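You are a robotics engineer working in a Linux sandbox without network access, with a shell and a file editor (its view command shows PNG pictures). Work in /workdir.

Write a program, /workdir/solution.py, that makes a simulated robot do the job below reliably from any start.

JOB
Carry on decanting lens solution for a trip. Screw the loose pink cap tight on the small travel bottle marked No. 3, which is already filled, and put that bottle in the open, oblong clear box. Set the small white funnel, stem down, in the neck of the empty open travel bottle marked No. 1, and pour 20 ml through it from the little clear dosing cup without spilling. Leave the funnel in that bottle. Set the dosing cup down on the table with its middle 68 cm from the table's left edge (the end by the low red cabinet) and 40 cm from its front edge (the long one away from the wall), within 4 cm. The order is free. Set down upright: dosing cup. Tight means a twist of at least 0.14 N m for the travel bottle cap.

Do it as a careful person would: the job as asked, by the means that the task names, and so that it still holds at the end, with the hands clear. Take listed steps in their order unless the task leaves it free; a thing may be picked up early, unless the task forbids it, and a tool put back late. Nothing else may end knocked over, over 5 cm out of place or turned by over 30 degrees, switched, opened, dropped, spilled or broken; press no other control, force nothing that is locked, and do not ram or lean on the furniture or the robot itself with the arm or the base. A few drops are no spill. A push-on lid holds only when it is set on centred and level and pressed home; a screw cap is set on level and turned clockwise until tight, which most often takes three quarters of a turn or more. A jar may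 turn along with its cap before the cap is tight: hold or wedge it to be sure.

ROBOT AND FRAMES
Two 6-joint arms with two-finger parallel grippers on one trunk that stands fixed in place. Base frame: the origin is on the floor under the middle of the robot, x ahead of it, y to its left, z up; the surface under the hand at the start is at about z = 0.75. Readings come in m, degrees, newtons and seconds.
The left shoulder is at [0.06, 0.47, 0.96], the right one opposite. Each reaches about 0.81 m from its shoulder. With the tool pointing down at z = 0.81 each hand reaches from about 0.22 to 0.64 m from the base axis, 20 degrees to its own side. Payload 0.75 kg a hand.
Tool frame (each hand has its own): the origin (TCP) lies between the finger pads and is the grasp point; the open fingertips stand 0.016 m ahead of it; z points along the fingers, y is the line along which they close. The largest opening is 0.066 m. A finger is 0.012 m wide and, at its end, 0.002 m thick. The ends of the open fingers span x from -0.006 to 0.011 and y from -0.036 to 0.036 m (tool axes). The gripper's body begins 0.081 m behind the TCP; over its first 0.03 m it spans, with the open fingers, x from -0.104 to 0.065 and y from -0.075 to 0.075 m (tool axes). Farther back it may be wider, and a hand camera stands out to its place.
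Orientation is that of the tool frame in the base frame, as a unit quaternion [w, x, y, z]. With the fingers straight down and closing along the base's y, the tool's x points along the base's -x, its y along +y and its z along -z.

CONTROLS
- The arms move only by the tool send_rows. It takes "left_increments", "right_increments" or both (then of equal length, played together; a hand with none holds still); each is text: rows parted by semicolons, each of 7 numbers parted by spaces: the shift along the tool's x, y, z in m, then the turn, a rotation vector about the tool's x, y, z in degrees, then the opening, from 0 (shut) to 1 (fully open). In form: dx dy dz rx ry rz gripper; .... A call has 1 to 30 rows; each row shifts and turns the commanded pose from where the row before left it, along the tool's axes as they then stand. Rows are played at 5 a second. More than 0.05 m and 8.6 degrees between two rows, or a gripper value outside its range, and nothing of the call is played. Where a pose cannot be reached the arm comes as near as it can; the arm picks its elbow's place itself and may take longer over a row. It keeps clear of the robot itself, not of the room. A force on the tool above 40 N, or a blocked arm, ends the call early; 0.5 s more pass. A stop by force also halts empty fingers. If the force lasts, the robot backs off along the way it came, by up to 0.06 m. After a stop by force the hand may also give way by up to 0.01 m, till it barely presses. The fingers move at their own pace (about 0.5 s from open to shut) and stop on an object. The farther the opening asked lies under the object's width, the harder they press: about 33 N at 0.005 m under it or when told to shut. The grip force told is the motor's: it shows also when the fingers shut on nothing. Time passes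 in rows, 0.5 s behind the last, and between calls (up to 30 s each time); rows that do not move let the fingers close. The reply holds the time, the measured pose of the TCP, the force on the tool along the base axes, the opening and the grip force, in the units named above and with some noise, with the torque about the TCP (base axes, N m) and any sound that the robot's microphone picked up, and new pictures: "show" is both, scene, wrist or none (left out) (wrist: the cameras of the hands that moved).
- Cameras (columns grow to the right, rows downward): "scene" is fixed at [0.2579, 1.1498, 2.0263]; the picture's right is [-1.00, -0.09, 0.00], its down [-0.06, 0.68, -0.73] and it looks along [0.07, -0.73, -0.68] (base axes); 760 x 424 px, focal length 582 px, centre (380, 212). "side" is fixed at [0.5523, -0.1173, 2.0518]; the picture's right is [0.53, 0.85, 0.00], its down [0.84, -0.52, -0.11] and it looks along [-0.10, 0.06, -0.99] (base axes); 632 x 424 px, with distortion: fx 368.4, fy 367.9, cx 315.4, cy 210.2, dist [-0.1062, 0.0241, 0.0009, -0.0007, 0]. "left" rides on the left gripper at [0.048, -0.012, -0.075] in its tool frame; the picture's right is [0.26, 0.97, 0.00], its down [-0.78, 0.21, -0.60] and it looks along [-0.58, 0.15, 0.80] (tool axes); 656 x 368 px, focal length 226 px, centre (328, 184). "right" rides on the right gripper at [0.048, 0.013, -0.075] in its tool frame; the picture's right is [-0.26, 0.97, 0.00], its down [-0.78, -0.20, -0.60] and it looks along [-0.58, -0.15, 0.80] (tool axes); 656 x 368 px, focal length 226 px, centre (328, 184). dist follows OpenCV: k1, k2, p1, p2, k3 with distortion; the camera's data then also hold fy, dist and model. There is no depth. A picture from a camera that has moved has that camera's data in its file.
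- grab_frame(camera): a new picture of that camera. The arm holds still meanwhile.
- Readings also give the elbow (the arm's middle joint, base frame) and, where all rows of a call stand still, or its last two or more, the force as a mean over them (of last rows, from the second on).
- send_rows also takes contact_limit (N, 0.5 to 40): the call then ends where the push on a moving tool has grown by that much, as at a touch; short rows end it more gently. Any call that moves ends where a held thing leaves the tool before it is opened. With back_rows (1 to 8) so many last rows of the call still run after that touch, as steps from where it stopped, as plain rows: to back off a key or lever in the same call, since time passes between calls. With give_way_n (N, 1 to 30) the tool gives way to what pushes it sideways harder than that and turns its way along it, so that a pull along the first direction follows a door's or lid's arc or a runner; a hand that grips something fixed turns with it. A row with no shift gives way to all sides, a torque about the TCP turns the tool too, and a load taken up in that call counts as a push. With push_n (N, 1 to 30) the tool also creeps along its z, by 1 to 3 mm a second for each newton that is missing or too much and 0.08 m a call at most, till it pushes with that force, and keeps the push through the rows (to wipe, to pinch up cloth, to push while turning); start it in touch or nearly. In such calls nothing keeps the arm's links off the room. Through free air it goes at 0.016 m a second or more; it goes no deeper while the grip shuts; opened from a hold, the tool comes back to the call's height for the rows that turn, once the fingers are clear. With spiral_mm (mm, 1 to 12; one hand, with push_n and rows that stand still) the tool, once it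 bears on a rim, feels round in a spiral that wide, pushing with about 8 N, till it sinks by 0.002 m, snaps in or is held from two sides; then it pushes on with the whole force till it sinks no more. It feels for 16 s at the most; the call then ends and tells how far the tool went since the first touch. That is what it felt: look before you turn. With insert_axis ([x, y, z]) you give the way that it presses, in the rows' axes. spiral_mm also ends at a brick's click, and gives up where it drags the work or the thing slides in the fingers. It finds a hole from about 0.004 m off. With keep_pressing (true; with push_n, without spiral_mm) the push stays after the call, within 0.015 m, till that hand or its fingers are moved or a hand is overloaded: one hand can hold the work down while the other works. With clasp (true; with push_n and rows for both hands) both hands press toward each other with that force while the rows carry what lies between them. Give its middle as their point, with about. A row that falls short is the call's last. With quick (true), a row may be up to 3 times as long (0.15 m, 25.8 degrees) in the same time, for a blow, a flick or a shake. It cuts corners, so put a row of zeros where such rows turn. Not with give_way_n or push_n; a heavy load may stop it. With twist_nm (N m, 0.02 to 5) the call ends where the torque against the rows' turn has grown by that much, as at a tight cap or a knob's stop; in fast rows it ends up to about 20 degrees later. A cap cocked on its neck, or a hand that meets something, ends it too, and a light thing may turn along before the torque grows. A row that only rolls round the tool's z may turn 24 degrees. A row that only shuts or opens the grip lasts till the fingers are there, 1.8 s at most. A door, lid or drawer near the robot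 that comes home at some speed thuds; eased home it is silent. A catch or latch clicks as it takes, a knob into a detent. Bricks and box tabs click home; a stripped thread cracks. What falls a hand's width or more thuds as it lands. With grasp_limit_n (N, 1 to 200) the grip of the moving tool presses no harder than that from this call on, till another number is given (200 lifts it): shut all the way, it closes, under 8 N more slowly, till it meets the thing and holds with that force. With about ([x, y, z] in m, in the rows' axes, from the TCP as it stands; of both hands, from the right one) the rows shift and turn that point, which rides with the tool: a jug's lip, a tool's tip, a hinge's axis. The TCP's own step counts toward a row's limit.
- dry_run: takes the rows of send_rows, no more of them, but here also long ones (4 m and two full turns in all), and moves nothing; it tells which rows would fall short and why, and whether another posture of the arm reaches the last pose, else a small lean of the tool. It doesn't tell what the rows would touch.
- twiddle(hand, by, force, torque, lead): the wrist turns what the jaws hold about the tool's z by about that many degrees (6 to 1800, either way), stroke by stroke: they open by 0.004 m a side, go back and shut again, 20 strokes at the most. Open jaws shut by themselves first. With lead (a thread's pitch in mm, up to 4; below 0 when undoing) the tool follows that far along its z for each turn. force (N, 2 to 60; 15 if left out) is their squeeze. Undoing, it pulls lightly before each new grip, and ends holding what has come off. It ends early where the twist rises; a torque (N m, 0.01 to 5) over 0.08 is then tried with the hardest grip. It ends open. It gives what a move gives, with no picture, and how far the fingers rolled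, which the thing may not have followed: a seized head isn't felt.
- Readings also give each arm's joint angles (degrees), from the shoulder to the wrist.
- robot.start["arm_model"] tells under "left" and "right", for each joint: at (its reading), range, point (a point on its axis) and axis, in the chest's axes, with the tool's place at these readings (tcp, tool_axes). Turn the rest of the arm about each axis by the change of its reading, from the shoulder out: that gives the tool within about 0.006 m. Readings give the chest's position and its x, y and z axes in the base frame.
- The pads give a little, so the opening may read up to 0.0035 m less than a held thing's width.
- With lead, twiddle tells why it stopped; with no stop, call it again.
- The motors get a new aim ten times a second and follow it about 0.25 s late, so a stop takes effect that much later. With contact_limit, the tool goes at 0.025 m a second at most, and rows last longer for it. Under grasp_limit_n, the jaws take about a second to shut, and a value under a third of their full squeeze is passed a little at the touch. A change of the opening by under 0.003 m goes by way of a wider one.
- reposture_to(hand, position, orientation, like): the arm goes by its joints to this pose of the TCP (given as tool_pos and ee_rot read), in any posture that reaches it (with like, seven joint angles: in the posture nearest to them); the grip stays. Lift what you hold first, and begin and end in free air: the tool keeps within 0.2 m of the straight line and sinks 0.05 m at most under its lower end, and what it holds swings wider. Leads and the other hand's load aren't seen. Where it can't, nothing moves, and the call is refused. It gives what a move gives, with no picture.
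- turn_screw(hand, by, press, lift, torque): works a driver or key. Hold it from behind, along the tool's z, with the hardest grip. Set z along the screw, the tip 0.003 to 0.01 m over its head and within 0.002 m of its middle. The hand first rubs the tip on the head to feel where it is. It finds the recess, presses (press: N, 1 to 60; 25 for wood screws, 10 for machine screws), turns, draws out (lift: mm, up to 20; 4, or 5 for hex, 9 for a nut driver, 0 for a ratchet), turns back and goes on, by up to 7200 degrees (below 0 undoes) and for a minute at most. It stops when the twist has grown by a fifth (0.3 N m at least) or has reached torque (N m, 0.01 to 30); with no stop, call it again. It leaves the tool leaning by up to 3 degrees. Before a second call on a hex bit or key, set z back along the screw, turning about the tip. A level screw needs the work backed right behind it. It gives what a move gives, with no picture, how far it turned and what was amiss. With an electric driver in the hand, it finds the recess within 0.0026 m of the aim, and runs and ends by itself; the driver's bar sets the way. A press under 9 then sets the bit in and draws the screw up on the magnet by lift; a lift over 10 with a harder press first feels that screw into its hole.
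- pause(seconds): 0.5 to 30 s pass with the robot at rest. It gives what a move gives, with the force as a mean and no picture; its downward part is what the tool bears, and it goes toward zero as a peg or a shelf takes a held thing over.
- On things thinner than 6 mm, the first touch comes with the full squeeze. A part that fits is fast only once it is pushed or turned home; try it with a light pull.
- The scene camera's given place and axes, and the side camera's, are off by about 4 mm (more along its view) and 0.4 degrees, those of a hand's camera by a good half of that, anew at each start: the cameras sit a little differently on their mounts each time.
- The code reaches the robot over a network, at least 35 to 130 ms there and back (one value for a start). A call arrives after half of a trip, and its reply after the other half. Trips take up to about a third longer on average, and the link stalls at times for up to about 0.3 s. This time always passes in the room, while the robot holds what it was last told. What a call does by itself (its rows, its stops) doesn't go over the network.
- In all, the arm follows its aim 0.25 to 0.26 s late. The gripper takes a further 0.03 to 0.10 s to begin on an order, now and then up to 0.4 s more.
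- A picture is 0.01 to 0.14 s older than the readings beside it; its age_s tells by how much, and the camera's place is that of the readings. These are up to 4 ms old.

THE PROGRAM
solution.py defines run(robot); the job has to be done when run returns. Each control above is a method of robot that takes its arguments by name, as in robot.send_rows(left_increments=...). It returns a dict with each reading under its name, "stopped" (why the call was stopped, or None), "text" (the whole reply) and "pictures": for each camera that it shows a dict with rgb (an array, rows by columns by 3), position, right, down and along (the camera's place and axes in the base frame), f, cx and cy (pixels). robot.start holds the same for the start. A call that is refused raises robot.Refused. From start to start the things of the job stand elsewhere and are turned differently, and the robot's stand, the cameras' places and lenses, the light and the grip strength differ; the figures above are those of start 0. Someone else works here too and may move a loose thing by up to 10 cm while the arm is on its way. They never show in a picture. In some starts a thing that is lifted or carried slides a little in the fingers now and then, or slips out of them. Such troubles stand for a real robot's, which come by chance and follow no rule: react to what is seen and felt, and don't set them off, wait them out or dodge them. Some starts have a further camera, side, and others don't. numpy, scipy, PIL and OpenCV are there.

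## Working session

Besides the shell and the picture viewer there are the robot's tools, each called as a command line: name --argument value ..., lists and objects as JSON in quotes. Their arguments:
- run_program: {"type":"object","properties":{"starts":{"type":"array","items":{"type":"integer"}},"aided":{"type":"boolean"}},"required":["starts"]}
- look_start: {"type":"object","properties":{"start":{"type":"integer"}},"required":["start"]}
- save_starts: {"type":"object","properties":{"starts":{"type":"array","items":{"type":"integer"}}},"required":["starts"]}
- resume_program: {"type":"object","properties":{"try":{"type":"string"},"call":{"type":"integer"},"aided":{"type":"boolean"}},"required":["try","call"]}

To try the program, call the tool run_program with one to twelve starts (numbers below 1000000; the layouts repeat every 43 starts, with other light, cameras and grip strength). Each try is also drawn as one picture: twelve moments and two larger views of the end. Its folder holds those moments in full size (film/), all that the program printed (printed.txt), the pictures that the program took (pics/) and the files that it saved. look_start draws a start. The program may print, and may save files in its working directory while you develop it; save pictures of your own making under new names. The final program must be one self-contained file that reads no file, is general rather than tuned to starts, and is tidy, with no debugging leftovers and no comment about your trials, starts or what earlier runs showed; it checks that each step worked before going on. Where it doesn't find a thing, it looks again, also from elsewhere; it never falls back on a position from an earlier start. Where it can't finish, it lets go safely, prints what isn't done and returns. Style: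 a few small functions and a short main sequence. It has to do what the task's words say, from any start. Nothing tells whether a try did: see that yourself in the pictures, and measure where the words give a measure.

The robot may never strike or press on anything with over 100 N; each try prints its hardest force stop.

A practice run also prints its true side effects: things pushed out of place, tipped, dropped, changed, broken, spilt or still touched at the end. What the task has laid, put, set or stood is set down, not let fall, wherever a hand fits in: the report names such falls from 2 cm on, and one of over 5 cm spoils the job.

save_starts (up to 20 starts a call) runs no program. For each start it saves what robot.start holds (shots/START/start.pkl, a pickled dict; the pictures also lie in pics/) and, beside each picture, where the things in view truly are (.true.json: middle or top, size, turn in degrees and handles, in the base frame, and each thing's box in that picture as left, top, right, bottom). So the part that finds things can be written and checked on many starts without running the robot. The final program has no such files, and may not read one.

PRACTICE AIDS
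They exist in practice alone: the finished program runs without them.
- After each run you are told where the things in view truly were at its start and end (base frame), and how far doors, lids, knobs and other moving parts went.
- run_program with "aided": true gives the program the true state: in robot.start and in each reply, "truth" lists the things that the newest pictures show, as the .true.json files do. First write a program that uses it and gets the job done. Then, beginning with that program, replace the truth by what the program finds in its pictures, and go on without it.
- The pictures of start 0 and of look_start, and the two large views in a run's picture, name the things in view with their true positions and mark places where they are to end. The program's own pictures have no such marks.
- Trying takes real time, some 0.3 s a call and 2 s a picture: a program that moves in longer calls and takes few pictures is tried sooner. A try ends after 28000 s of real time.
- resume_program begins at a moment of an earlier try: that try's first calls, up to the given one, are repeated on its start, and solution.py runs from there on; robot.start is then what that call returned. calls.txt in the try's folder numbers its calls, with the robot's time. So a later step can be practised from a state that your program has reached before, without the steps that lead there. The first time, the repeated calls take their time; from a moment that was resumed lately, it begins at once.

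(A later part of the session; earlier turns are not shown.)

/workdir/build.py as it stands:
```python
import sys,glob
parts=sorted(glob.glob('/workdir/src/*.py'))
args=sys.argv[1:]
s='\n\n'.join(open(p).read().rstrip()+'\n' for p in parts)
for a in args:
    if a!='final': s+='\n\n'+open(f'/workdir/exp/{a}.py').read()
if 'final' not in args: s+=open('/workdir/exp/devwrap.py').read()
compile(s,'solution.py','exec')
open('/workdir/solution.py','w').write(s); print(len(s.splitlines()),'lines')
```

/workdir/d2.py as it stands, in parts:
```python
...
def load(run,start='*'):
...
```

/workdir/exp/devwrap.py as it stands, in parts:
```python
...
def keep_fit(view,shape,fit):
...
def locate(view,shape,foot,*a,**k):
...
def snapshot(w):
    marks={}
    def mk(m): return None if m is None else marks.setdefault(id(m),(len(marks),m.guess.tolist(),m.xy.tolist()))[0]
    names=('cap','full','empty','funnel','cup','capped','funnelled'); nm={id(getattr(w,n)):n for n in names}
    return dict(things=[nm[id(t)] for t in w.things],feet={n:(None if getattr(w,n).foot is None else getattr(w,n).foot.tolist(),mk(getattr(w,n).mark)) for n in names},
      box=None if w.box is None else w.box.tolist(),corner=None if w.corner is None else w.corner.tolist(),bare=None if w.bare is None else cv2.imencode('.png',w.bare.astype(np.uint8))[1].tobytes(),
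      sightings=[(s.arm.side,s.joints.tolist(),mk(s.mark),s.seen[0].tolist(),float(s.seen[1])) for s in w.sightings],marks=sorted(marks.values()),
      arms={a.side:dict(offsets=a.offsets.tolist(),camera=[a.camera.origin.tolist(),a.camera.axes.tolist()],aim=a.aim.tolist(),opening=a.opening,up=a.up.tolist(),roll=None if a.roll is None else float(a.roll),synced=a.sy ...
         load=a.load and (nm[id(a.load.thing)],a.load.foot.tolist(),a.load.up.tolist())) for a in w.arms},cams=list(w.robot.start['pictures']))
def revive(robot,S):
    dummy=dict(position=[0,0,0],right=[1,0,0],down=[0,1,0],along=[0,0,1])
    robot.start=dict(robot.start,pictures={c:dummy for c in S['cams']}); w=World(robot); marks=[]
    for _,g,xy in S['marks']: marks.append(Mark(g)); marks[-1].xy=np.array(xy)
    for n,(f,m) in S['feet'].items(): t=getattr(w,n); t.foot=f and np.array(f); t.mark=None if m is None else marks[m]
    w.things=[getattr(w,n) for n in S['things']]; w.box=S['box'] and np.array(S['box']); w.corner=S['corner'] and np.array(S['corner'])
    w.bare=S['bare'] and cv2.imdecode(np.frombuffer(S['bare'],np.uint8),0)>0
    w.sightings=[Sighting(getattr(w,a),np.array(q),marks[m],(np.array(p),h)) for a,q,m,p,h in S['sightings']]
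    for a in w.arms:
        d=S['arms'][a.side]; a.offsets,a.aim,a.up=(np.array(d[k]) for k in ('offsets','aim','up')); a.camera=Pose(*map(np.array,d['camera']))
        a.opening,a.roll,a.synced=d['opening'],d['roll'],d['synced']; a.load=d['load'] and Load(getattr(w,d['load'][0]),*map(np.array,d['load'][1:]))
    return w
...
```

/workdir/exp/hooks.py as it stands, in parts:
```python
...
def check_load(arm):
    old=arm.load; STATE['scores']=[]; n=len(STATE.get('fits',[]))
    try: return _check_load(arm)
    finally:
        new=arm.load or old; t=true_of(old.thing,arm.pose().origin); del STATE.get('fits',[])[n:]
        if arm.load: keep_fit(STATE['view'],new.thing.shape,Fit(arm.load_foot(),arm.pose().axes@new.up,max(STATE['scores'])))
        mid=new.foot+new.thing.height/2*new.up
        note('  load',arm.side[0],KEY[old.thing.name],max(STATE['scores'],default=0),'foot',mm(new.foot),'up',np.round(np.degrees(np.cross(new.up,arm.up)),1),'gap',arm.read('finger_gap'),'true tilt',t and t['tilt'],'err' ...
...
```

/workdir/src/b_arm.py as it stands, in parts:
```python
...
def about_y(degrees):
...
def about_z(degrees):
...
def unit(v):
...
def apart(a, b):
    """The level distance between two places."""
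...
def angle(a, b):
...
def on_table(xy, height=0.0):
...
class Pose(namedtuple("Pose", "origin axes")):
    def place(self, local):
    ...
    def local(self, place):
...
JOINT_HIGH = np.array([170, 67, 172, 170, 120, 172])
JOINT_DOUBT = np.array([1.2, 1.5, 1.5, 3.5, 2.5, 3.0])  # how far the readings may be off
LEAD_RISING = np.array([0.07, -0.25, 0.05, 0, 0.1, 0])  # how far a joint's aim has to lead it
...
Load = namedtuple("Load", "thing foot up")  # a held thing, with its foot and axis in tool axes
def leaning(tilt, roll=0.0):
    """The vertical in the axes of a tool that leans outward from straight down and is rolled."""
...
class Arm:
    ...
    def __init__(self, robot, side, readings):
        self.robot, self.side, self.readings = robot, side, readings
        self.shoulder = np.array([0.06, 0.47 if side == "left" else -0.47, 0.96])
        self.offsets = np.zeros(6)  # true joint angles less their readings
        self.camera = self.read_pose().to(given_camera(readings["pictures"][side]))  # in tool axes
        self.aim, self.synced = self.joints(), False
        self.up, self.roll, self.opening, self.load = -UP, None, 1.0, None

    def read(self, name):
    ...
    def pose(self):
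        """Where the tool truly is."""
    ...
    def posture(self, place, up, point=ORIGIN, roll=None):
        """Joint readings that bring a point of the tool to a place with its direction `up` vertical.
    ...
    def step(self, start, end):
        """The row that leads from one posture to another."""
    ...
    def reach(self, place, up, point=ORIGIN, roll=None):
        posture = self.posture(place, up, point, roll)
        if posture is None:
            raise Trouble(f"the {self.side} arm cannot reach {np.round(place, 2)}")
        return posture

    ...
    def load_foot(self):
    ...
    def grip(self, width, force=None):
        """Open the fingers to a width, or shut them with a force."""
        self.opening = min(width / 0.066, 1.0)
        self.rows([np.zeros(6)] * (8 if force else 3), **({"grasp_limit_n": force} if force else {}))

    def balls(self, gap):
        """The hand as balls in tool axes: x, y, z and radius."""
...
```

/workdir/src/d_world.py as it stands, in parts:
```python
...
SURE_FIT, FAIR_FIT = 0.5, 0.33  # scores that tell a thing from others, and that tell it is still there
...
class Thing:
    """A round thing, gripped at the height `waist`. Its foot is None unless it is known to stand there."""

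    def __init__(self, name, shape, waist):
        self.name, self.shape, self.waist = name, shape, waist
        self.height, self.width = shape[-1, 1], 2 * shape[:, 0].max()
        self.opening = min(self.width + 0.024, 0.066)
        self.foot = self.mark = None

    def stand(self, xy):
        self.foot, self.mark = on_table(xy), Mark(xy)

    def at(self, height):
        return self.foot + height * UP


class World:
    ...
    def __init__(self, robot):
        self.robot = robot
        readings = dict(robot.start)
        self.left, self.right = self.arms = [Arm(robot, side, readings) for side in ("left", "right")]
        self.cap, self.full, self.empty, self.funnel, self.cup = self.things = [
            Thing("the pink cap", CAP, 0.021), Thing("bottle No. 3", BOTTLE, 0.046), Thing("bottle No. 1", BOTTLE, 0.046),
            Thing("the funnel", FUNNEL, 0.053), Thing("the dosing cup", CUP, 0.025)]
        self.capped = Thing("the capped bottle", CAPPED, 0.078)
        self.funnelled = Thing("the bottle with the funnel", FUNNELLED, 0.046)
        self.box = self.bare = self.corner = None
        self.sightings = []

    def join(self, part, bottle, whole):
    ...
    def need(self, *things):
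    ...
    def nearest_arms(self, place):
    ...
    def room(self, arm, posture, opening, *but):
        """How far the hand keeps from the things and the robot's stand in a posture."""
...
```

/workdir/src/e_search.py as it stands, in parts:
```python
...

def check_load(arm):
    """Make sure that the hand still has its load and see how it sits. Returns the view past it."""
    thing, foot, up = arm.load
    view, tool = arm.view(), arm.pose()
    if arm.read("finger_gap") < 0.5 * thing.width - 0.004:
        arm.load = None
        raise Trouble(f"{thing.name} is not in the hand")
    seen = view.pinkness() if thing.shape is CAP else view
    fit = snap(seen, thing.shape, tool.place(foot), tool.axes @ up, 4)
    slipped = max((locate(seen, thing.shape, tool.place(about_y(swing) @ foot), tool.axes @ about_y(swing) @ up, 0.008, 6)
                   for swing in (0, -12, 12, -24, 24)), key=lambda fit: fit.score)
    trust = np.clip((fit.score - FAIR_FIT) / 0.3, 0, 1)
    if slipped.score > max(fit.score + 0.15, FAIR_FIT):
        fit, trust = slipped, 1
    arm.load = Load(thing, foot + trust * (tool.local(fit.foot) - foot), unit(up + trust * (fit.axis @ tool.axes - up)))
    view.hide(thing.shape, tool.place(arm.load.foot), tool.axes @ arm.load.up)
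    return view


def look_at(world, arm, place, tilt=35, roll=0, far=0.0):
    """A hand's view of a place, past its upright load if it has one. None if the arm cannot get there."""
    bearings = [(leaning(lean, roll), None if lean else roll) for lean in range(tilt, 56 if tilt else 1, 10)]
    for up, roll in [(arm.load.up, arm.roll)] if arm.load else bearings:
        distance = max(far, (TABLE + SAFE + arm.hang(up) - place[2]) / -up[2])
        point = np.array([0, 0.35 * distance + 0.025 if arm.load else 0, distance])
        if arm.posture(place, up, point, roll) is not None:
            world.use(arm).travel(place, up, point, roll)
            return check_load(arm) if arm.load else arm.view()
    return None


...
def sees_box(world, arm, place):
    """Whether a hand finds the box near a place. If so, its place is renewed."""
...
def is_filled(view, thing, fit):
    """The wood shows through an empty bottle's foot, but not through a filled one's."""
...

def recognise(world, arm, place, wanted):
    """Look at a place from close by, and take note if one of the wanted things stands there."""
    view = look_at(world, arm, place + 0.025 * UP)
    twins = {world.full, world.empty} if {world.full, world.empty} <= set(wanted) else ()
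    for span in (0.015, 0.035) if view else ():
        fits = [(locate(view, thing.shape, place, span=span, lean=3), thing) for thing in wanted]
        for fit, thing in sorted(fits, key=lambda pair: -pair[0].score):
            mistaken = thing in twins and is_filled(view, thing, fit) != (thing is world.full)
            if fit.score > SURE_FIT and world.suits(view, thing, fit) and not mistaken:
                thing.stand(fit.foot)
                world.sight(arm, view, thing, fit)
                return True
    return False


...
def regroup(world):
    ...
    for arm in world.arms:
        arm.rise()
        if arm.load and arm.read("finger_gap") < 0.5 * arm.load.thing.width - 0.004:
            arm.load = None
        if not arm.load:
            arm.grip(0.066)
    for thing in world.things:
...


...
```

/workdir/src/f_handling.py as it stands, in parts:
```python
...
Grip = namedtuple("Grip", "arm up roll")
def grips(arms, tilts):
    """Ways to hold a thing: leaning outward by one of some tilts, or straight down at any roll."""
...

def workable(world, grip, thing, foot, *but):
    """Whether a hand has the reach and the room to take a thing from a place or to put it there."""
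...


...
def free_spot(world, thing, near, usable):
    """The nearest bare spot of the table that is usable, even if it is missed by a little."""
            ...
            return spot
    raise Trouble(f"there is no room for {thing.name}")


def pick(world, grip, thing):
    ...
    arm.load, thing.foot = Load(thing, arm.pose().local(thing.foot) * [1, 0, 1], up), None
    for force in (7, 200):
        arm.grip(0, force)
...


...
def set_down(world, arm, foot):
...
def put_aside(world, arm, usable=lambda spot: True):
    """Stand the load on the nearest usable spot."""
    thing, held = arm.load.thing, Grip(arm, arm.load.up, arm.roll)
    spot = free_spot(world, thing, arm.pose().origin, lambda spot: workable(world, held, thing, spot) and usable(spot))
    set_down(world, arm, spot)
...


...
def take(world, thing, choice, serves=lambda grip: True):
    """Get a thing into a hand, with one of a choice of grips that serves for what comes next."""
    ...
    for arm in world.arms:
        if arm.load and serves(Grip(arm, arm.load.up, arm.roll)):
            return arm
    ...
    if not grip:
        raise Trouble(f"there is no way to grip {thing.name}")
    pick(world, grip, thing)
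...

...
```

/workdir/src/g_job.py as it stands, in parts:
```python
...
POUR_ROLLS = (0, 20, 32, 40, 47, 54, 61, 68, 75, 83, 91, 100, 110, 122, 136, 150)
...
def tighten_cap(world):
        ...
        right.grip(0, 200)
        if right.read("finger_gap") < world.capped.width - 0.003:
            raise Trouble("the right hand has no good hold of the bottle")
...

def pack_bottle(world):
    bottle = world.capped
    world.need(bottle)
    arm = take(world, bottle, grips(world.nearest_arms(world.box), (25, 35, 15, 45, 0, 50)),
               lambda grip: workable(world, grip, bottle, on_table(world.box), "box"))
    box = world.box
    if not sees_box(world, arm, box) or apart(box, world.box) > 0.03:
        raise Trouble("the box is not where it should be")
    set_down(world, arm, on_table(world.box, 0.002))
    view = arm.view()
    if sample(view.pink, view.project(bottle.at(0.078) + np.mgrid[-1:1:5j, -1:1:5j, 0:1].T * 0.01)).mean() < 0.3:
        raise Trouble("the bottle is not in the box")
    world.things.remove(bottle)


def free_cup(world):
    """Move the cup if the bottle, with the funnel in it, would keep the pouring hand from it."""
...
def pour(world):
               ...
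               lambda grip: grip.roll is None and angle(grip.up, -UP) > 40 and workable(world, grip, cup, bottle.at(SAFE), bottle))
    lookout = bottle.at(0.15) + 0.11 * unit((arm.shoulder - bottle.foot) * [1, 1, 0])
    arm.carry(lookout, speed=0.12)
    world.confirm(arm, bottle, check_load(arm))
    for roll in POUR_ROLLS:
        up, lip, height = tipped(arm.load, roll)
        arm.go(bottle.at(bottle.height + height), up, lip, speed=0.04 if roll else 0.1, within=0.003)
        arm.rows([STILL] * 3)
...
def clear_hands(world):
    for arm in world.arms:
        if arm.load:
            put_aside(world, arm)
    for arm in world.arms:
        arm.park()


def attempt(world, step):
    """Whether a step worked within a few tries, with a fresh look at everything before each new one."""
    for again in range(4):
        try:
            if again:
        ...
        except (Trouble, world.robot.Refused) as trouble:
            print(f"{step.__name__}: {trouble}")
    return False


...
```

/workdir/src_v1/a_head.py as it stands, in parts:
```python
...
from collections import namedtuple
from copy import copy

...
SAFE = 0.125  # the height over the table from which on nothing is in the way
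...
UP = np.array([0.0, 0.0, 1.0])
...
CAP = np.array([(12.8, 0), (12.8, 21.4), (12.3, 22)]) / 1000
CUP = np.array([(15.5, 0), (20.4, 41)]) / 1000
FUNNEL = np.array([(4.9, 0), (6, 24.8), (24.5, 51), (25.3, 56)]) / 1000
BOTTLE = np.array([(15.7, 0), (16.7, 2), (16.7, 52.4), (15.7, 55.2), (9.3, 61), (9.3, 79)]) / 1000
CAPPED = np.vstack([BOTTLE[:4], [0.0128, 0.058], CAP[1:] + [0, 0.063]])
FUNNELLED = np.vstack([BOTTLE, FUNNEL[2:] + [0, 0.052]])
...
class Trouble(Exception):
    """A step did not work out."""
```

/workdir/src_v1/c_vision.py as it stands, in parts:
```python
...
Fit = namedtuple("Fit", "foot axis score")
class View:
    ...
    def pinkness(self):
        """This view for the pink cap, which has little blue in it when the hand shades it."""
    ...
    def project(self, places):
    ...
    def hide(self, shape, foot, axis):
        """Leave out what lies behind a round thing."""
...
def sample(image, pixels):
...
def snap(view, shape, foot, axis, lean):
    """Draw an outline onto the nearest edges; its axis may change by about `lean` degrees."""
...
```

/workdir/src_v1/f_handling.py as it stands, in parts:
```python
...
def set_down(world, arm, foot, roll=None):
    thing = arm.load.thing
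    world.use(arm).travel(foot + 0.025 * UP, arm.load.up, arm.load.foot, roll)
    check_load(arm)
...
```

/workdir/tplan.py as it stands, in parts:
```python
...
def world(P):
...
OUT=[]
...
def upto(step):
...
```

```bash
cd /workdir; python3 - <<'E'
import re
def sub(f,a,b):
    s=open(f).read(); assert s.count(a)==1,(f,a,s.count(a)); open(f,'w').write(s.replace(a,b))
sub('src/d_world.py','''    """A round thing, gripped at the height `waist`. Its foot is None unless it is known to stand there."""

    def __init__(self, name, shape, waist):
        self.name, self.shape, self.waist = name, shape, waist''','''    """A round thing, gripped at the height `waist` with a force. Its foot is None unless it is known to stand there."""

    def __init__(self, name, shape, waist, force):
        self.name, self.shape, self.waist, self.force = name, shape, waist, force''')
sub('src/d_world.py','''            Thing("the pink cap", CAP, 0.021), Thing("bottle No. 3", BOTTLE, 0.046), Thing("bottle No. 1", BOTTLE, 0.046),
            Thing("the funnel", FUNNEL, 0.053), Thing("the dosing cup", CUP, 0.025)]
        self.capped = Thing("the capped bottle", CAPPED, 0.078)
        self.funnelled = Thing("the bottle with the funnel", FUNNELLED, 0.046)''','''            Thing("the pink cap", CAP, 0.021, 200), Thing("bottle No. 3", BOTTLE, 0.046, 15),
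            Thing("bottle No. 1", BOTTLE, 0.046, 15), Thing("the funnel", FUNNEL, 0.053, 22),
            Thing("the dosing cup", CUP, 0.025, 11)]
        self.capped = Thing("the capped bottle", CAPPED, 0.078, 200)
        self.funnelled = Thing("the bottle with the funnel", FUNNELLED, 0.046, 15)''')
sub('src/d_world.py','''        if posture is None:
            return -1''','''        if posture is None or posture[2] < ELBOW_BENT:
            return -1''')
sub('src/b_arm.py','''JOINT_DOUBT =''','''ELBOW_BENT = 50  # with a straighter elbow, friction alone reads as a force that stops the arm
JOINT_DOUBT =''')
sub('src/b_arm.py','''        self.up, self.roll, self.opening, self.load = -UP, None, 1.0, None
''','''        self.up, self.roll, self.opening, self.load, self.gap = -UP, None, 1.0, None, None
''')
sub('src/b_arm.py','''**({"grasp_limit_n": force} if force else {}))
''','''**({"grasp_limit_n": force} if force else {}))
        self.gap = self.read("finger_gap")
''')
sub('src/f_handling.py','for force in (7, 200):','for force in (7, thing.force):')
sub('src/e_search.py','''        if arm.posture(place, up, point, roll) is not None:''','''        if world.room(arm, arm.posture(place, up, point, roll), 0.066) > 0:''')
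s=open('src/e_search.py').read()
a=s.index('def check_load'); b=s.index('def look_at')
s=s[:a]+'''def seen_load(view, tool, load):
    """The load as the hand's camera sees it: it may have slid, or swung about the finger pads."""
    thing, foot, up = load
    view = view.pinkness() if thing.shape is CAP else view
    fit = snap(view, thing.shape, tool.place(foot), tool.axes @ up, 4)
    slipped = max((locate(view, thing.shape, tool.place(about_y(swing) @ foot), tool.axes @ about_y(swing) @ up, 0.008, 6)
                   for swing in (0, -12, 12, -24, 24)), key=lambda fit: fit.score)
    trust = np.clip((fit.score - FAIR_FIT) / 0.3, 0, 1)
    if slipped.score > max(fit.score + 0.15, FAIR_FIT):
        fit, trust = slipped, 1
    return Load(thing, foot + trust * (tool.local(fit.foot) - foot), unit(up + trust * (fit.axis @ tool.axes - up)))


def feel_load(arm):
    """Make sure that the hand still has its load. The fingers' gap also tells how far the tapered cup has slid."""
    thing, foot, up = arm.load
    gap, before = arm.read("finger_gap"), arm.gap
    if gap < 0.5 * thing.width - 0.004:
        arm.load = None
        raise Trouble(f"{thing.name} is not in the hand")
    if thing.shape is CUP:
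        arm.load, arm.gap = Load(thing, foot + up * (before - gap) / CUP_TAPER, up), gap


def check_load(arm):
    """See how the load sits in the hand. Returns the view past it."""
    view, tool = arm.view(), arm.pose()
    feel_load(arm)
    if angle(arm.up, -UP) < 48:  # a flatter hand has no wood behind its load
        arm.load = seen_load(view, tool, arm.load)
    view.hide(arm.load.thing.shape, tool.place(arm.load.foot), tool.axes @ arm.load.up)
    return view


'''+s[b:]
open('src/e_search.py','w').write(s)
sub('src/a_head.py','''FUNNEL = ''','''CUP_TAPER = 2 * (CUP[1, 0] - CUP[0, 0]) / CUP[1, 1]
FUNNEL = ''')
sub('src/e_search.py','''def recognise(''','''def has_white_lid(view, thing, fit):
    return sample(view.shade, view.project([fit.foot + thing.height * fit.axis]))[0] > 125


def recognise(''')
sub('src/e_search.py','''            mistaken = thing in twins and is_filled(view, thing, fit) != (thing is world.full)
''','''            mistaken = (thing in twins and is_filled(view, thing, fit) != (thing is world.full)
                        or thing is world.cup and has_white_lid(view, thing, fit))
''')
sub('src/e_search.py','''        if arm.load and arm.read("finger_gap") < 0.5 * arm.load.thing.width - 0.004:
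            arm.load = None
        if not arm.load:
            arm.grip(0.066)''','''        if arm.load:
            with suppress(Trouble):
                feel_load(arm)
        if not arm.load:
            arm.grip(0.066)''')
sub('src/a_head.py','from copy import copy','from contextlib import suppress\nfrom copy import copy')
sub('src/g_job.py','if right.read("finger_gap") < world.capped.width - 0.003:','if abs(right.gap - world.capped.width) > 0.007:')
sub('src/g_job.py','lookout = bottle.at(0.15) + 0.11 *','lookout = bottle.at(SAFE) + 0.125 *')
sub('src/g_job.py','''    for roll in POUR_ROLLS:
''','''    for roll in POUR_ROLLS:
        feel_load(arm)
''')
sub('exp/hooks.py',"if arm.load: keep_fit(STATE['view'],new.thing.shape,Fit(arm.load_foot(),arm.pose().axes@new.up,max(STATE['scores'])))","if arm.load: keep_fit(STATE['view'],new.thing.shape,Fit(arm.load_foot(),arm.pose().axes@new.up,max(STATE['scores'],default=0)))")
sub('exp/devwrap.py',"opening=a.opening,up=","opening=a.opening,gap=a.gap,up=")
sub('exp/devwrap.py',"a.opening,a.roll,a.synced=","a.gap=d.get('gap'); a.opening,a.roll,a.synced=")
E
cat tplan.py; time python3 tplan.py 2>&1 | cut -c1-200
```

```text
exec(open("d2.py").read())
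import time
A=pickle.load(open('layouts.pkl','rb')); L0=load(18,0)[0]
class R: start=L0
def world(P):
    w=World(R)
    for t,k in zip(w.things,('cap','b3','b1','funnel','cup')): t.stand(P[k])
    w.box=np.r_[P['box'],P['yaw']]; w.corner=P['cap']+[-.165,.26]; w.bare=(GRID[...,0]<P['cap'][0]+0.38)&(GRID[...,1]>P['cap'][1]-0.68)&(GRID[...,1]<P['cap'][1]+0.25)
    for a in w.arms: a.aim[5]=0
    return w
def name(g): return '%s%.0f%s'%(g.arm.side[0],angle(g.up,-UP),'' if not g.roll else '/%d'%g.roll)
OUT=[]
def pick(world,grip,thing):
    OUT.append(thing.name.split()[-1][:3]+':'+name(grip)); grip.arm.load=Load(thing,-thing.waist*grip.up,grip.up); grip.arm.at=thing.foot; thing.foot=None; grip.arm.roll=grip.roll
def set_down(world,arm,foot):
    OUT.append('->%.0f'%(100*apart(arm.at,foot))); arm.load.thing.stand(foot); arm.load=None
World.sees=lambda *a:True
Arm.view=lambda a:None
Arm.pose=lambda a:Pose(a.at,np.eye(3))
class Done(Exception): pass
_take=take
def take(*a):
    w.arm=_take(*a); raise Done
def upto(step):
    try: step(w)
    except Done: OUT.append('|'); return w.arm
def plan(w):
    arm=upto(screw_cap_on); w.join(w.cap,w.full,w.capped); w.capped.foot=None; arm.load=Load(w.capped,0.083*UP,-UP); arm.at=np.array([.33,.12,1]); arm.roll=0
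    arm=upto(pack_bottle); arm.load=None; w.things.remove(w.capped)
    free_cup(w); arm=upto(seat_funnel); arm.load=None; w.join(w.funnel,w.empty,w.funnelled)
    b=w.funnelled; arm=upto(pour); arm.at=b.foot; rooms=[]
    for roll in POUR_ROLLS:
        up,lip,h=tipped(arm.load,roll); rooms.append(w.room(arm,arm.posture(b.at(b.height+h),up,lip),0.035))
    OUT.append('room %.0f'%(1e3*min(rooms))); upto(park_cup)
if __name__=='__main__':
  for s,P in A.items():
    OUT.clear(); t0=time.time(); w=world(P)
    try: plan(w)
    except Trouble as e: OUT.append('TROUBLE '+str(e))
    print(s,' '.join(OUT),'%.0fs'%(time.time()-t0))
0 cap:l0 | ->1 bot:r45 | fun:l25 | cup:r55 | room 9 | 0s
1 3:l25 ->6 cap:l0 | ->1 bot:r35 | fun:r25 | cup:r55 | room 9 | 0s
2 cap:l0 | TROUBLE there is no room for the capped bottle 2s
3 3:l25 ->6 cap:l0 | TROUBLE there is no room for the capped bottle 2s
4 3:l25 ->5 cap:l0 | ->1 bot:l45 | fun:l25 | cup:r55 | room 9 | 0s
5 cap:l0 | TROUBLE there is no room for the capped bottle 2s
6 3:l25 ->5 cap:l0 | ->1 bot:l35 | fun:r25 | cup:r55 | room 9 | 0s
7 3:l25 ->3 cap:l0 | ->1 bot:l50 | fun:r25 | cup:r55 | room 9 | 0s
8 cap:l0 | ->1 bot:r35 | fun:l0 ->2 fun:l25 | cup:r55 | room 9 | 1s
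9 cap:l0 | ->1 bot:l25 | fun:l25 | cup:r55 | room 9 | 0s
10 3:l25 ->7 cap:l0 | TROUBLE there is no room for the capped bottle 2s
11 3:l25 ->4 cap:l0/-40 | ->1 bot:r35 | cup:r35 ->2 fun:l15 ->2 fun:r25 | cup:r55 | room 9 | 1s
12 cap:l0 | ->1 bot:r45 | fun:l0/-40 ->3 fun:r25 | cup:r55 | room 9 | 1s
13 3:r35 ->13 cap:l0 | TROUBLE there is no room for the capped bottle 1s
14 cap:l0 | ->4 bot:r45 | fun:l0/-40 ->2 fun:l25 | cup:r55 | room 9 | 1s
15 cap:l0 | ->1 bot:l45 | fun:l25 | cup:r55 | room 9 | 0s
16 3:l25 ->1 cap:l0 | ->1 bot:r45 | fun:r0/80 ->4 fun:r25 | cup:r55 | room 9 | 1s
17 cap:l0 | ->1 bot:l35 | fun:l25 | cup:r55 | room 9 | 0s
18 3:l25 ->4 cap:l0 | ->1 bot:l45 | fun:r18 | cup:r55 | room 9 | 0s
19 cap:l0/-40 | ->6 bot:r45 | fun:r25 | cup:r55 | room 9 | 0s
20 3:l25 ->5 cap:l0 | ->1 bot:l45 | fun:l25 | cup:r55 | room 9 | 0s
21 cap:l0 | ->1 bot:r50 | fun:r25 | cup:r55 | room 9 | 0s
22 3:l25 ->2 cap:l0 | ->4 bot:r45 | fun:l25 | cup:r55 | room 9 | 0s
23 cap:l0 | ->1 bot:l25 | TROUBLE there is no room for the dosing cup 7s
25 3:l25 ->2 cap:l0 | ->1 bot:r35 | fun:l18 | cup:r55 | room 9 | 0s
26 cap:l0 | ->1 bot:l25 | fun:r25 | cup:r55 | room 9 | 0s
27 cap:l0 | ->1 bot:r35 | fun:r25 | cup:r55 | room 9 | 0s
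28 3:l25 ->9 cap:l0 | TROUBLE there is no room for the capped bottle 2s
29 cap:l0/-40 | ->7 bot:r45 | fun:l25 | cup:r55 | room 9 | 0s
30 3:l25 ->7 cap:l0 | ->1 bot:r50 | fun:l0/-40 ->2 fun:r25/-80 | cup:r55 | room 9 | 1s
31 3:r25 ->15 cap:l0 | TROUBLE there is no room for the capped bottle 2s
32 cap:l0 | ->1 bot:l25 | fun:l0/120 ->6 fun:l25 | cup:r55 | room 9 | 1s
real	0m30.479s
user	0m30.381s
sys	0m0.080s
```

```bash
cd /workdir; cat > t23.py <<'E'
exec(open('tplan.py').read().split("if __name__")[0])
for s,P in A.items():
    w=world(P); row=[]
    for off in (0,0.03):
        best={}
        for arm in w.arms:
            for tilt in (35,45,50,55):
                for sg in (-1,1):
                    spot=on_table(w.box)+sg*off*about_z(w.box[2])[:,0]
                    qs=[arm.posture(spot+h*UP,leaning(tilt)) for h in (0.078,0.078+0.15)]
                    e=min(q[2] for q in qs) if all(q is not None for q in qs) else 0
                    best[tilt]=max(best.get(tilt,0),round(e))
        row.append(list(best.values()))
    if row[0][1]<56: print(s,np.round(w.box,2),row)
E
python3 t23.py; python3 - <<'E'
import pickle,numpy as np
A=pickle.load(open('/workdir/layouts.pkl','rb')); print({k:np.round(v,3) for k,v in A[23].items()})
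for k in ('b3','b1','funnel','cup','box'):
    a=np.array([P[k] for P in A.values()]); print(k,a.min(0),a.max(0))
E
```

```text
0 [ 0.59 -0.03 80.  ] [[0, 51, 59, 65], [45, 62, 68, 74]]
2 [  0.59   0.   -56.  ] [[0, 37, 47, 55], [33, 54, 62, 67]]
3 [  0.65  -0.05 101.  ] [[0, 0, 39, 48], [0, 36, 47, 54]]
5 [ 0.59  0.   81.  ] [[0, 39, 49, 56], [0, 49, 57, 63]]
7 [  0.6    0.03 131.  ] [[0, 46, 54, 61], [43, 61, 67, 73]]
10 [  0.61  -0.   -78.  ] [[0, 0, 41, 49], [0, 44, 52, 59]]
12 [ 0.56 -0.   45.  ] [[34, 55, 62, 68], [53, 68, 74, 79]]
13 [  0.69  -0.14 114.  ] [[0, 37, 47, 55], [0, 37, 48, 55]]
16 [ 0.66 -0.14 99.  ] [[0, 53, 60, 66], [39, 58, 64, 70]]
21 [  0.62  -0.05 107.  ] [[0, 46, 54, 61], [0, 51, 59, 65]]
28 [  0.66   0.08 172.  ] [[0, 36, 47, 54], [0, 53, 60, 66]]
30 [  0.61  -0.05 142.  ] [[0, 49, 57, 63], [0, 53, 60, 66]]
31 [ 0.67 -0.09 43.  ] [[0, 0, 40, 49], [0, 49, 57, 63]]
{'cap': array([0.33, 0.24]), 'b3': array([0.42 , 0.219]), 'b1': array([ 0.448, -0.11 ]), 'funnel': array([0.268, 0.025]), 'cup': array([ 0.505, -0.125]), 'box': array([0.531, 0.145]), 'goal': array([ 0.565, -0.18 ]), 'yaw': np.float64(-116.0)}
b3 [ 0.365 -0.07 ] [0.637 0.322]
b1 [ 0.251 -0.208] [0.477 0.129]
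funnel [ 0.221 -0.092] [0.47  0.188]
cup [ 0.381 -0.427] [ 0.571 -0.103]
box [ 0.489 -0.145] [0.692 0.164]
```

```bash
cd /workdir; cat > ed.py <<'E'
def sub(f,a,b):
    f=f if '/' in f or f.endswith('.py') and not f[1]=='_' else 'src/'+f
    s=open(f).read(); assert s.count(a)==1,(f,a,s.count(a)); open(f,'w').write(s.replace(a,b))
def between(f,a,b,new):
    f='src/'+f; s=open(f).read(); i=s.index(a); j=s.index(b,i+1) if b else len(s); open(f,'w').write(s[:i]+new+s[j:])
E
python3 - <<'E'
from ed import *
sub('a_head.py','''    """A step did not work out."""
''','''    """A step did not work out."""


class NoRoom(Trouble):
    """No way was found to reach a thing or a place."""
''')
sub('d_world.py','posture[2] < ELBOW_BENT','posture[2] < self.least_bend')
sub('d_world.py','        self.sightings = []\n','        self.sightings, self.least_bend = [], ELBOW_BENT\n')
sub('f_handling.py','raise Trouble(f"there is no room','raise NoRoom(f"there is no room')
sub('f_handling.py','raise Trouble(f"there is no way','raise NoRoom(f"there is no way')
between('g_job.py','def pack_bottle','    view = arm.view()','''def pack_bottle(world):
    def spot_for(grip):
        spots = (on_table(world.box, 0.002) + along * about_z(world.box[2])[:, 0] for along in (0, -0.03, 0.03))
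        return next((spot for spot in spots if workable(world, grip, bottle, spot, "box")), None)

    bottle, box = world.capped, world.box
    world.need(bottle)
    arm = take(world, bottle, grips(world.nearest_arms(box), (25, 35, 15, 45, 0, 50, 55)), lambda grip: spot_for(grip) is not None)
    if not sees_box(world, arm, box) or apart(box, world.box) > 0.03:
        raise Trouble("the box is not where it should be")
    spot = spot_for(held(arm))
    if spot is None:
        raise NoRoom("the box is out of reach")
    set_down(world, arm, spot)
''')
sub('f_handling.py','''def workable(''','''def held(arm):
    return Grip(arm, arm.load.up, arm.roll)


def workable(''')
sub('f_handling.py','''    thing, held = arm.load.thing, Grip(arm, arm.load.up, arm.roll)
    spot = free_spot(world, thing, arm.pose().origin, lambda spot: workable(world, held, thing, spot) and usable(spot))''','''    thing = arm.load.thing
    spot = free_spot(world, thing, arm.pose().origin, lambda spot: workable(world, held(arm), thing, spot) and usable(spot))''')
sub('f_handling.py','serves(Grip(arm, arm.load.up, arm.roll))','serves(held(arm))')
sub('g_job.py','''    for again in range(4):
''','''    world.least_bend = ELBOW_BENT
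    for again in range(4):
''')
sub('g_job.py','''            print(f"{step.__name__}: {trouble}")
''','''            print(f"{step.__name__}: {trouble}")
            world.least_bend -= 6 * isinstance(trouble, NoRoom)
''')
sub('tplan.py','''def upto(step):
    try: step(w)
    except Done: OUT.append('|'); return w.arm''','''def upto(step):
  for w.least_bend in (50,44,38,32):
    try: return step(w)
    except Done: OUT.append('|'); return w.arm
    except NoRoom: OUT.append('RELAX')
  raise Trouble('none')''')
sub('tplan.py','free_cup(w);','upto(free_cup);')
E
python3 tplan.py 2>&1 | cut -c1-200
```

```text
0 cap:l0 | ->1 bot:r45 | fun:l25 | cup:r55 | room 9 | 0s
1 3:l25 ->6 cap:l0 | ->1 bot:r35 | fun:r25 | cup:r55 | room 9 | 0s
2 cap:l0 | ->2 bot:l45 | fun:l32 | cup:r55 | room 9 | 0s
3 3:l25 ->6 cap:l0 | ->1 bot:r55 | fun:r25/-80 | cup:r55 | room 9 | 0s
4 3:l25 ->5 cap:l0 | ->1 bot:l35 | fun:l25 | cup:r55 | room 9 | 0s
5 cap:l0 | ->1 bot:l50 | cup:r25 ->4 fun:r25 | cup:r55 | room 9 | 0s
6 3:l25 ->5 cap:l0 | ->1 bot:l25 | fun:r25 | cup:r55 | room 9 | 0s
7 3:l25 ->3 cap:l0 | ->1 bot:l45 | fun:r25 | cup:r55 | room 9 | 0s
8 cap:l0 | ->1 bot:r35 | fun:l0 ->2 fun:l25 | cup:r55 | room 9 | 1s
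9 cap:l0 | ->1 bot:l25 | fun:l25 | cup:r55 | room 9 | 0s
10 3:l25 ->7 cap:l0 | ->1 bot:l50 | fun:l25 ->1 fun:r32 | cup:r55 | room 9 | 1s
11 3:l25 ->4 cap:l0/-40 | ->1 bot:r35 | cup:r35 ->2 fun:l15 ->2 fun:r25 | cup:r55 | room 9 | 1s
12 cap:l0 | ->1 bot:r35 | fun:l0/-40 ->3 fun:r25 | cup:r55 | room 9 | 1s
13 3:r35 ->13 cap:l0 | ->1 bot:r55 | fun:r25/-45 | cup:r55 | room 9 | 0s
14 cap:l0 | ->4 bot:r45 | fun:l0/-40 ->2 fun:l25 | cup:r55 | room 9 | 1s
15 cap:l0 | ->1 bot:l35 | fun:l25 | cup:r55 | room 9 | 0s
16 3:l25 ->1 cap:l0 | ->1 bot:r45 | fun:r0/80 ->4 fun:r25 | cup:r55 | room 9 | 1s
17 cap:l0 | ->1 bot:l35 | fun:l25 | cup:r55 | room 9 | 0s
18 3:l25 ->4 cap:l0 | ->1 bot:l35 | fun:r18 | cup:r55 | room 9 | 0s
19 cap:l0/-40 | ->6 bot:r45 | fun:r25 | cup:r55 | room 9 | 0s
20 3:l25 ->5 cap:l0 | ->1 bot:l45 | fun:l25 | cup:r55 | room 9 | 0s
21 cap:l0 | ->1 bot:r45 | fun:r25 | cup:r55 | room 9 | 0s
22 3:l25 ->2 cap:l0 | ->4 bot:r45 | fun:l25 | cup:r55 | room 9 | 0s
23 cap:l0 | ->1 bot:l25 | RELAX RELAX cup:r0/40 ->6 fun:r25 | cup:r55 | room 9 | 13s
25 3:l25 ->2 cap:l0 | ->1 bot:r35 | fun:l18 | cup:r55 | room 9 | 0s
26 cap:l0 | ->1 bot:l25 | fun:r25 | cup:r55 | room 9 | 0s
27 cap:l0 | ->1 bot:r35 | fun:r25 | cup:r55 | room 9 | 0s
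28 3:l25 ->9 cap:l0 | ->1 bot:l45 | fun:l25 | cup:r55 | room 9 | 0s
29 cap:l0/-40 | ->6 bot:r55 | fun:l25 | cup:r55 | room 9 | 0s
30 3:l25 ->7 cap:l0 | ->1 bot:r45 | fun:l0/-40 ->2 fun:r25/-80 | cup:r55 | room 9 | 1s
31 3:r25 ->15 cap:l0 | ->1 bot:r50 | fun:r25 | cup:r55 | room 9 | 0s
32 cap:l0 | ->1 bot:l25 | fun:l0/120 ->6 fun:l25 | cup:r55 | room 9 | 1s
```

```bash
cd /workdir; python3 build.py common hooks
```

```text
1392 lines
```

run_program --starts '[0,2,3,8,13,23]' --aided true

```text
start 0: the program ran to its end; ended at 843 s after 424 calls; force stops 0; side effects: none; picture: runs/028_start0/film.png
truly, at the start (base frame, m): travel bottle middle [0.542, 0.259, 0.79], turned 51.0 degrees; travel box middle [0.586, -0.027, 0.78], turned 80.0 degrees; small funnel middle [0.454, 0.057, 0.778], turned 42.0 degrees; travel bottle middle [0.365, -0.044, 0.79], turned 59.0 degrees; dosing cup middle [0.443, -0.332, 0.771], turned -110.0 degrees; table top [0.615, -0.02, 0.75], turned -90.0 degrees; travel bottle cap middle [0.33, 0.19, 0.761], turned -90.0 degrees
truly, at the end (base frame, m): travel bottle middle [0.592, -0.023, 0.794], turned -166.0 degrees; travel box middle [0.585, -0.027, 0.78], turned 81.0 degrees; small funnel middle [0.365, -0.045, 0.833], turned 29.0 degrees; travel bottle middle [0.365, -0.045, 0.79], turned 59.0 degrees; dosing cup middle [0.569, -0.234, 0.771], turned -106.0 degrees; table top [0.615, -0.02, 0.75], turned -90.0 degrees; microfibre cloth middle [0.543, -0.592, 0.753], its own corners [[0.454, -0.51, 0.753], [0.461, -0.676, 0.753], [0.627, -0.672, 0.753], [0.621, -0.506, 0.753]], 100% lying open
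truly, parts that move: lens solution bottle flip lid turns from 0 (shut) to 150 (open) degrees: -0 at the start, -0 to -0 on the way, -0 at the end; kitchen scale tare button slides from 0 (shut) to 2 (open) mm: -0 at the start, -0 to -0 on the way, -0 at the end
seat_funnel: the funnel's stem does not find the neck

start 2: the program ran to its end; ended at 955 s after 509 calls; force stops 0; side effects: none; picture: runs/028_start2/film.png
truly, at the start (base frame, m): travel bottle middle [0.449, 0.245, 0.79], turned -10.0 degrees; travel box middle [0.594, 0.001, 0.78], turned -56.0 degrees; small funnel middle [0.381, 0.113, 0.778], turned -109.0 degrees; travel bottle middle [0.404, -0.084, 0.79], turned -156.0 degrees; dosing cup middle [0.467, -0.336, 0.771], turned 48.0 degrees; table top [0.615, -0.02, 0.75], turned -90.0 degrees; travel bottle cap middle [0.33, 0.19, 0.761], turned -90.0 degrees
truly, at the end (base frame, m): travel bottle middle [0.58, 0.025, 0.794], turned 166.0 degrees; travel box middle [0.594, 0.001, 0.78], turned -56.0 degrees; small funnel middle [0.437, -0.024, 0.778], turned -131.0 degrees; travel bottle middle [0.405, -0.087, 0.79], turned -157.0 degrees; dosing cup middle [0.56, -0.231, 0.771], turned 56.0 degrees; table top [0.615, -0.02, 0.75], turned -90.0 degrees; microfibre cloth middle [0.543, -0.592, 0.753], its own corners [[0.454, -0.51, 0.753], [0.46, -0.676, 0.753], [0.627, -0.672, 0.753], [0.621, -0.506, 0.753]], 100% lying open; lens case cap middle [0.684, -0.525, 0.783], turned -90.0 degrees
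truly, parts that move: kitchen scale tare button slides from 0 (shut) to 2 (open) mm: -0 at the start, -0 to -0 on the way, -0 at the end; lens solution bottle flip lid turns from 0 (shut) to 150 (open) degrees: -0 at the start, -0 to -0 on the way, -0 at the end
seat_funnel: the funnel's stem does not find the neck
seat_funnel: the funnel's stem does not find the neck
seat_funnel: bottle No. 1 is not where it should be
seat_funnel: bottle No. 1 is not where it should be
Not done: pouring into bottle No. 1

start 3: the program ran to its end; ended at 1723 s after 688 calls; force stops 0; side effects: none; picture: runs/028_start3/film.png
truly, at the start (base frame, m): travel bottle middle [0.452, 0.051, 0.79], turned -172.0 degrees; travel box middle [0.649, -0.05, 0.78], turned 101.0 degrees; small funnel middle [0.248, 0.026, 0.778], turned -94.0 degrees; travel bottle middle [0.36, 0.011, 0.79], turned -171.0 degrees; dosing cup middle [0.388, -0.406, 0.771], turned -37.0 degrees; table top [0.565, -0.07, 0.75], turned -90.0 degrees; travel bottle cap middle [0.28, 0.14, 0.761], turned -90.0 degrees
truly, at the end (base frame, m): travel bottle middle [0.42, 0.062, 0.767], turned -123.0 degrees; travel box middle [0.649, -0.05, 0.78], turned 101.0 degrees; small funnel middle [0.36, 0.011, 0.833], turned -81.0 degrees; travel bottle middle [0.36, 0.011, 0.79], turned -171.0 degrees; dosing cup middle [0.524, -0.28, 0.771], turned -26.0 degrees; table top [0.565, -0.07, 0.75], turned -90.0 degrees; microfibre cloth middle [0.493, -0.642, 0.753], its own corners [[0.404, -0.56, 0.753], [0.41, -0.726, 0.753], [0.577, -0.722, 0.753], [0.571, -0.556, 0.753]], 100% lying open; lens case cap middle [0.665, -0.611, 0.783], turned -90.0 degrees
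truly, parts that move: lens solution bottle flip lid turns from 0 (shut) to 150 (open) degrees: -0 at the start, -0 to -0 on the way, -0 at the end; kitchen scale tare button slides from 0 (shut) to 2 (open) mm: -0 at the start, -0 to -0 on the way, -0 at the end
tighten_cap: the cap did not come tight
tighten_cap: cannot find the capped bottle
tighten_cap: cannot find the capped bottle
tighten_cap: cannot find the capped bottle
Not done: capping and packing bottle No. 3

start 8: the program ran to its end; ended at 1771 s after 851 calls; force stops 4, the hardest at 40 N; side effects: none; picture: runs/028_start8/film.png
truly, at the start (base frame, m): travel bottle middle [0.492, 0.197, 0.79], turned 48.0 degrees; travel box middle [0.535, -0.078, 0.78], turned -4.0 degrees; small funnel middle [0.247, 0.188, 0.778], turned -153.0 degrees; travel bottle middle [0.347, -0.026, 0.79], turned 146.0 degrees; dosing cup middle [0.478, -0.246, 0.771], turned 8.0 degrees; table top [0.665, -0.02, 0.75], turned -90.0 degrees; travel bottle cap middle [0.38, 0.19, 0.761], turned -90.0 degrees
truly, at the end (base frame, m): travel bottle middle [0.305, 0.421, 0.79], turned 71.0 degrees; travel box middle [0.535, -0.078, 0.78], turned -4.0 degrees; small funnel middle [0.247, 0.188, 0.778], turned -153.0 degrees; travel bottle middle [0.347, -0.026, 0.79], turned 146.0 degrees; dosing cup middle [0.611, -0.235, 0.771], turned 5.0 degrees; table top [0.665, -0.02, 0.75], turned -90.0 degrees; travel bottle cap middle [0.41, 0.416, 0.761], turned 127.0 degrees; microfibre cloth middle [0.593, -0.592, 0.753], its own corners [[0.504, -0.51, 0.753], [0.511, -0.676, 0.753], [0.677, -0.672, 0.753], [0.671, -0.506, 0.753]], 100% lying open
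truly, parts that move: kitchen scale tare button slides from 0 (shut) to 2 (open) mm: -0 at the start, -0 to -0 on the way, -0 at the end; lens solution bottle flip lid turns from 0 (shut) to 150 (open) degrees: -0 at the start, -0 to -0 on the way, -0 at the end
screw_cap_on: the cap did not go onto the neck
screw_cap_on: cannot find bottle No. 3
screw_cap_on: cannot find bottle No. 3
screw_cap_on: cannot find bottle No. 3
Not done: capping and packing bottle No. 3
seat_funnel: the left arm was held up: stopped in row 10 (left hand): the force on the tool passed its limit at 40 N (the readings are from after the stop); the commanded pose is now the measured one
seat_funnel: the left arm was held up: stopped in row 11 (left hand): the force on the tool passed its limit at 40 N (the readings are from after the stop); the commanded pose is now the measured one
seat_funnel: the left arm was held up: out of reach
seat_funnel: the left arm was held up: out of reach
Not done: pouring into bottle No. 1
park_cup: the left arm was held up: stopped in row 9 (left hand): the force on the tool passed its limit at 40 N (the readings are from after the stop); the commanded pose is now the measured one
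park_cup: the right arm was held up: out of reach

start 13: the program ran to its end; ended at 1664 s after 653 calls; force stops 0; side effects: none; picture: runs/028_start13/film.png
truly, at the start (base frame, m): travel bottle middle [0.474, -0.025, 0.79], turned -88.0 degrees; travel box middle [0.692, -0.145, 0.78], turned 114.0 degrees; small funnel middle [0.255, 0.007, 0.778], turned 81.0 degrees; travel bottle middle [0.293, -0.104, 0.79], turned 83.0 degrees; dosing cup middle [0.471, -0.226, 0.771], turned 77.0 degrees; table top [0.615, -0.12, 0.75], turned -90.0 degrees; travel bottle cap middle [0.33, 0.09, 0.761], turned -90.0 degrees
truly, at the end (base frame, m): travel bottle middle [0.346, 0.039, 0.767], turned 21.0 degrees; travel box middle [0.692, -0.145, 0.78], turned 114.0 degrees; small funnel middle [0.294, -0.102, 0.833], turned 81.0 degrees; travel bottle middle [0.294, -0.102, 0.79], turned 82.0 degrees; dosing cup middle [0.567, -0.331, 0.771], turned 65.0 degrees; table top [0.615, -0.12, 0.75], turned -90.0 degrees; microfibre cloth middle [0.543, -0.692, 0.753], its own corners [[0.454, -0.61, 0.753], [0.46, -0.776, 0.753], [0.627, -0.772, 0.753], [0.621, -0.606, 0.753]], 100% lying open
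truly, parts that move: lens solution bottle flip lid turns from 0 (shut) to 150 (open) degrees: -0 at the start, -0 to -0 on the way, -0 at the end
tighten_cap: the right arm was held up: out of reach
tighten_cap: cannot find the capped bottle
tighten_cap: cannot find the capped bottle
tighten_cap: cannot find the capped bottle
Not done: capping and packing bottle No. 3

start 23: the program ran to its end; ended at 835 s after 396 calls; force stops 0; side effects: spilled 4 ml or g; something was spilt; picture: runs/028_start23/film.png
truly, at the start (base frame, m): travel bottle middle [0.42, 0.219, 0.79], turned -83.0 degrees; travel box middle [0.531, 0.145, 0.78], turned -116.0 degrees; small funnel middle [0.268, 0.025, 0.778], turned -67.0 degrees; travel bottle middle [0.448, -0.11, 0.79], turned 89.0 degrees; dosing cup middle [0.505, -0.125, 0.771], turned 162.0 degrees; table top [0.615, 0.03, 0.75], turned -90.0 degrees; travel bottle cap middle [0.33, 0.24, 0.761], turned -90.0 degrees
truly, at the end (base frame, m): travel bottle middle [0.534, 0.149, 0.794], turned -4.0 degrees; travel box middle [0.531, 0.145, 0.78], turned -116.0 degrees; small funnel middle [0.447, -0.111, 0.833], turned -96.0 degrees; travel bottle middle [0.447, -0.111, 0.79], turned 84.0 degrees; dosing cup middle [0.572, -0.173, 0.771], turned 141.0 degrees; table top [0.615, 0.03, 0.75], turned -90.0 degrees; microfibre cloth middle [0.543, -0.542, 0.753], its own corners [[0.454, -0.46, 0.753], [0.46, -0.626, 0.753], [0.627, -0.622, 0.753], [0.621, -0.456, 0.753]], 100% lying open; travel bottle cap middle [0.534, 0.149, 0.827], turned 150.0 degrees; lens case cap middle [0.679, -0.475, 0.783], turned -90.0 degrees; kitchen scale middle [0.529, -0.755, 0.759], turned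 -90.0 degrees; kitchen scale tare button middle [0.443, -0.81, 0.769], slid to -0.0 (shut 0.0, open 0.002)
truly, parts that move: kitchen scale tare button slides from 0 (shut) to 2 (open) mm: -0 at the start, -0 to -0 on the way, -0 at the end; lens solution bottle flip lid turns from 0 (shut) to 150 (open) degrees: -0 at the start, -0 to -0 on the way, -0 at the end
```

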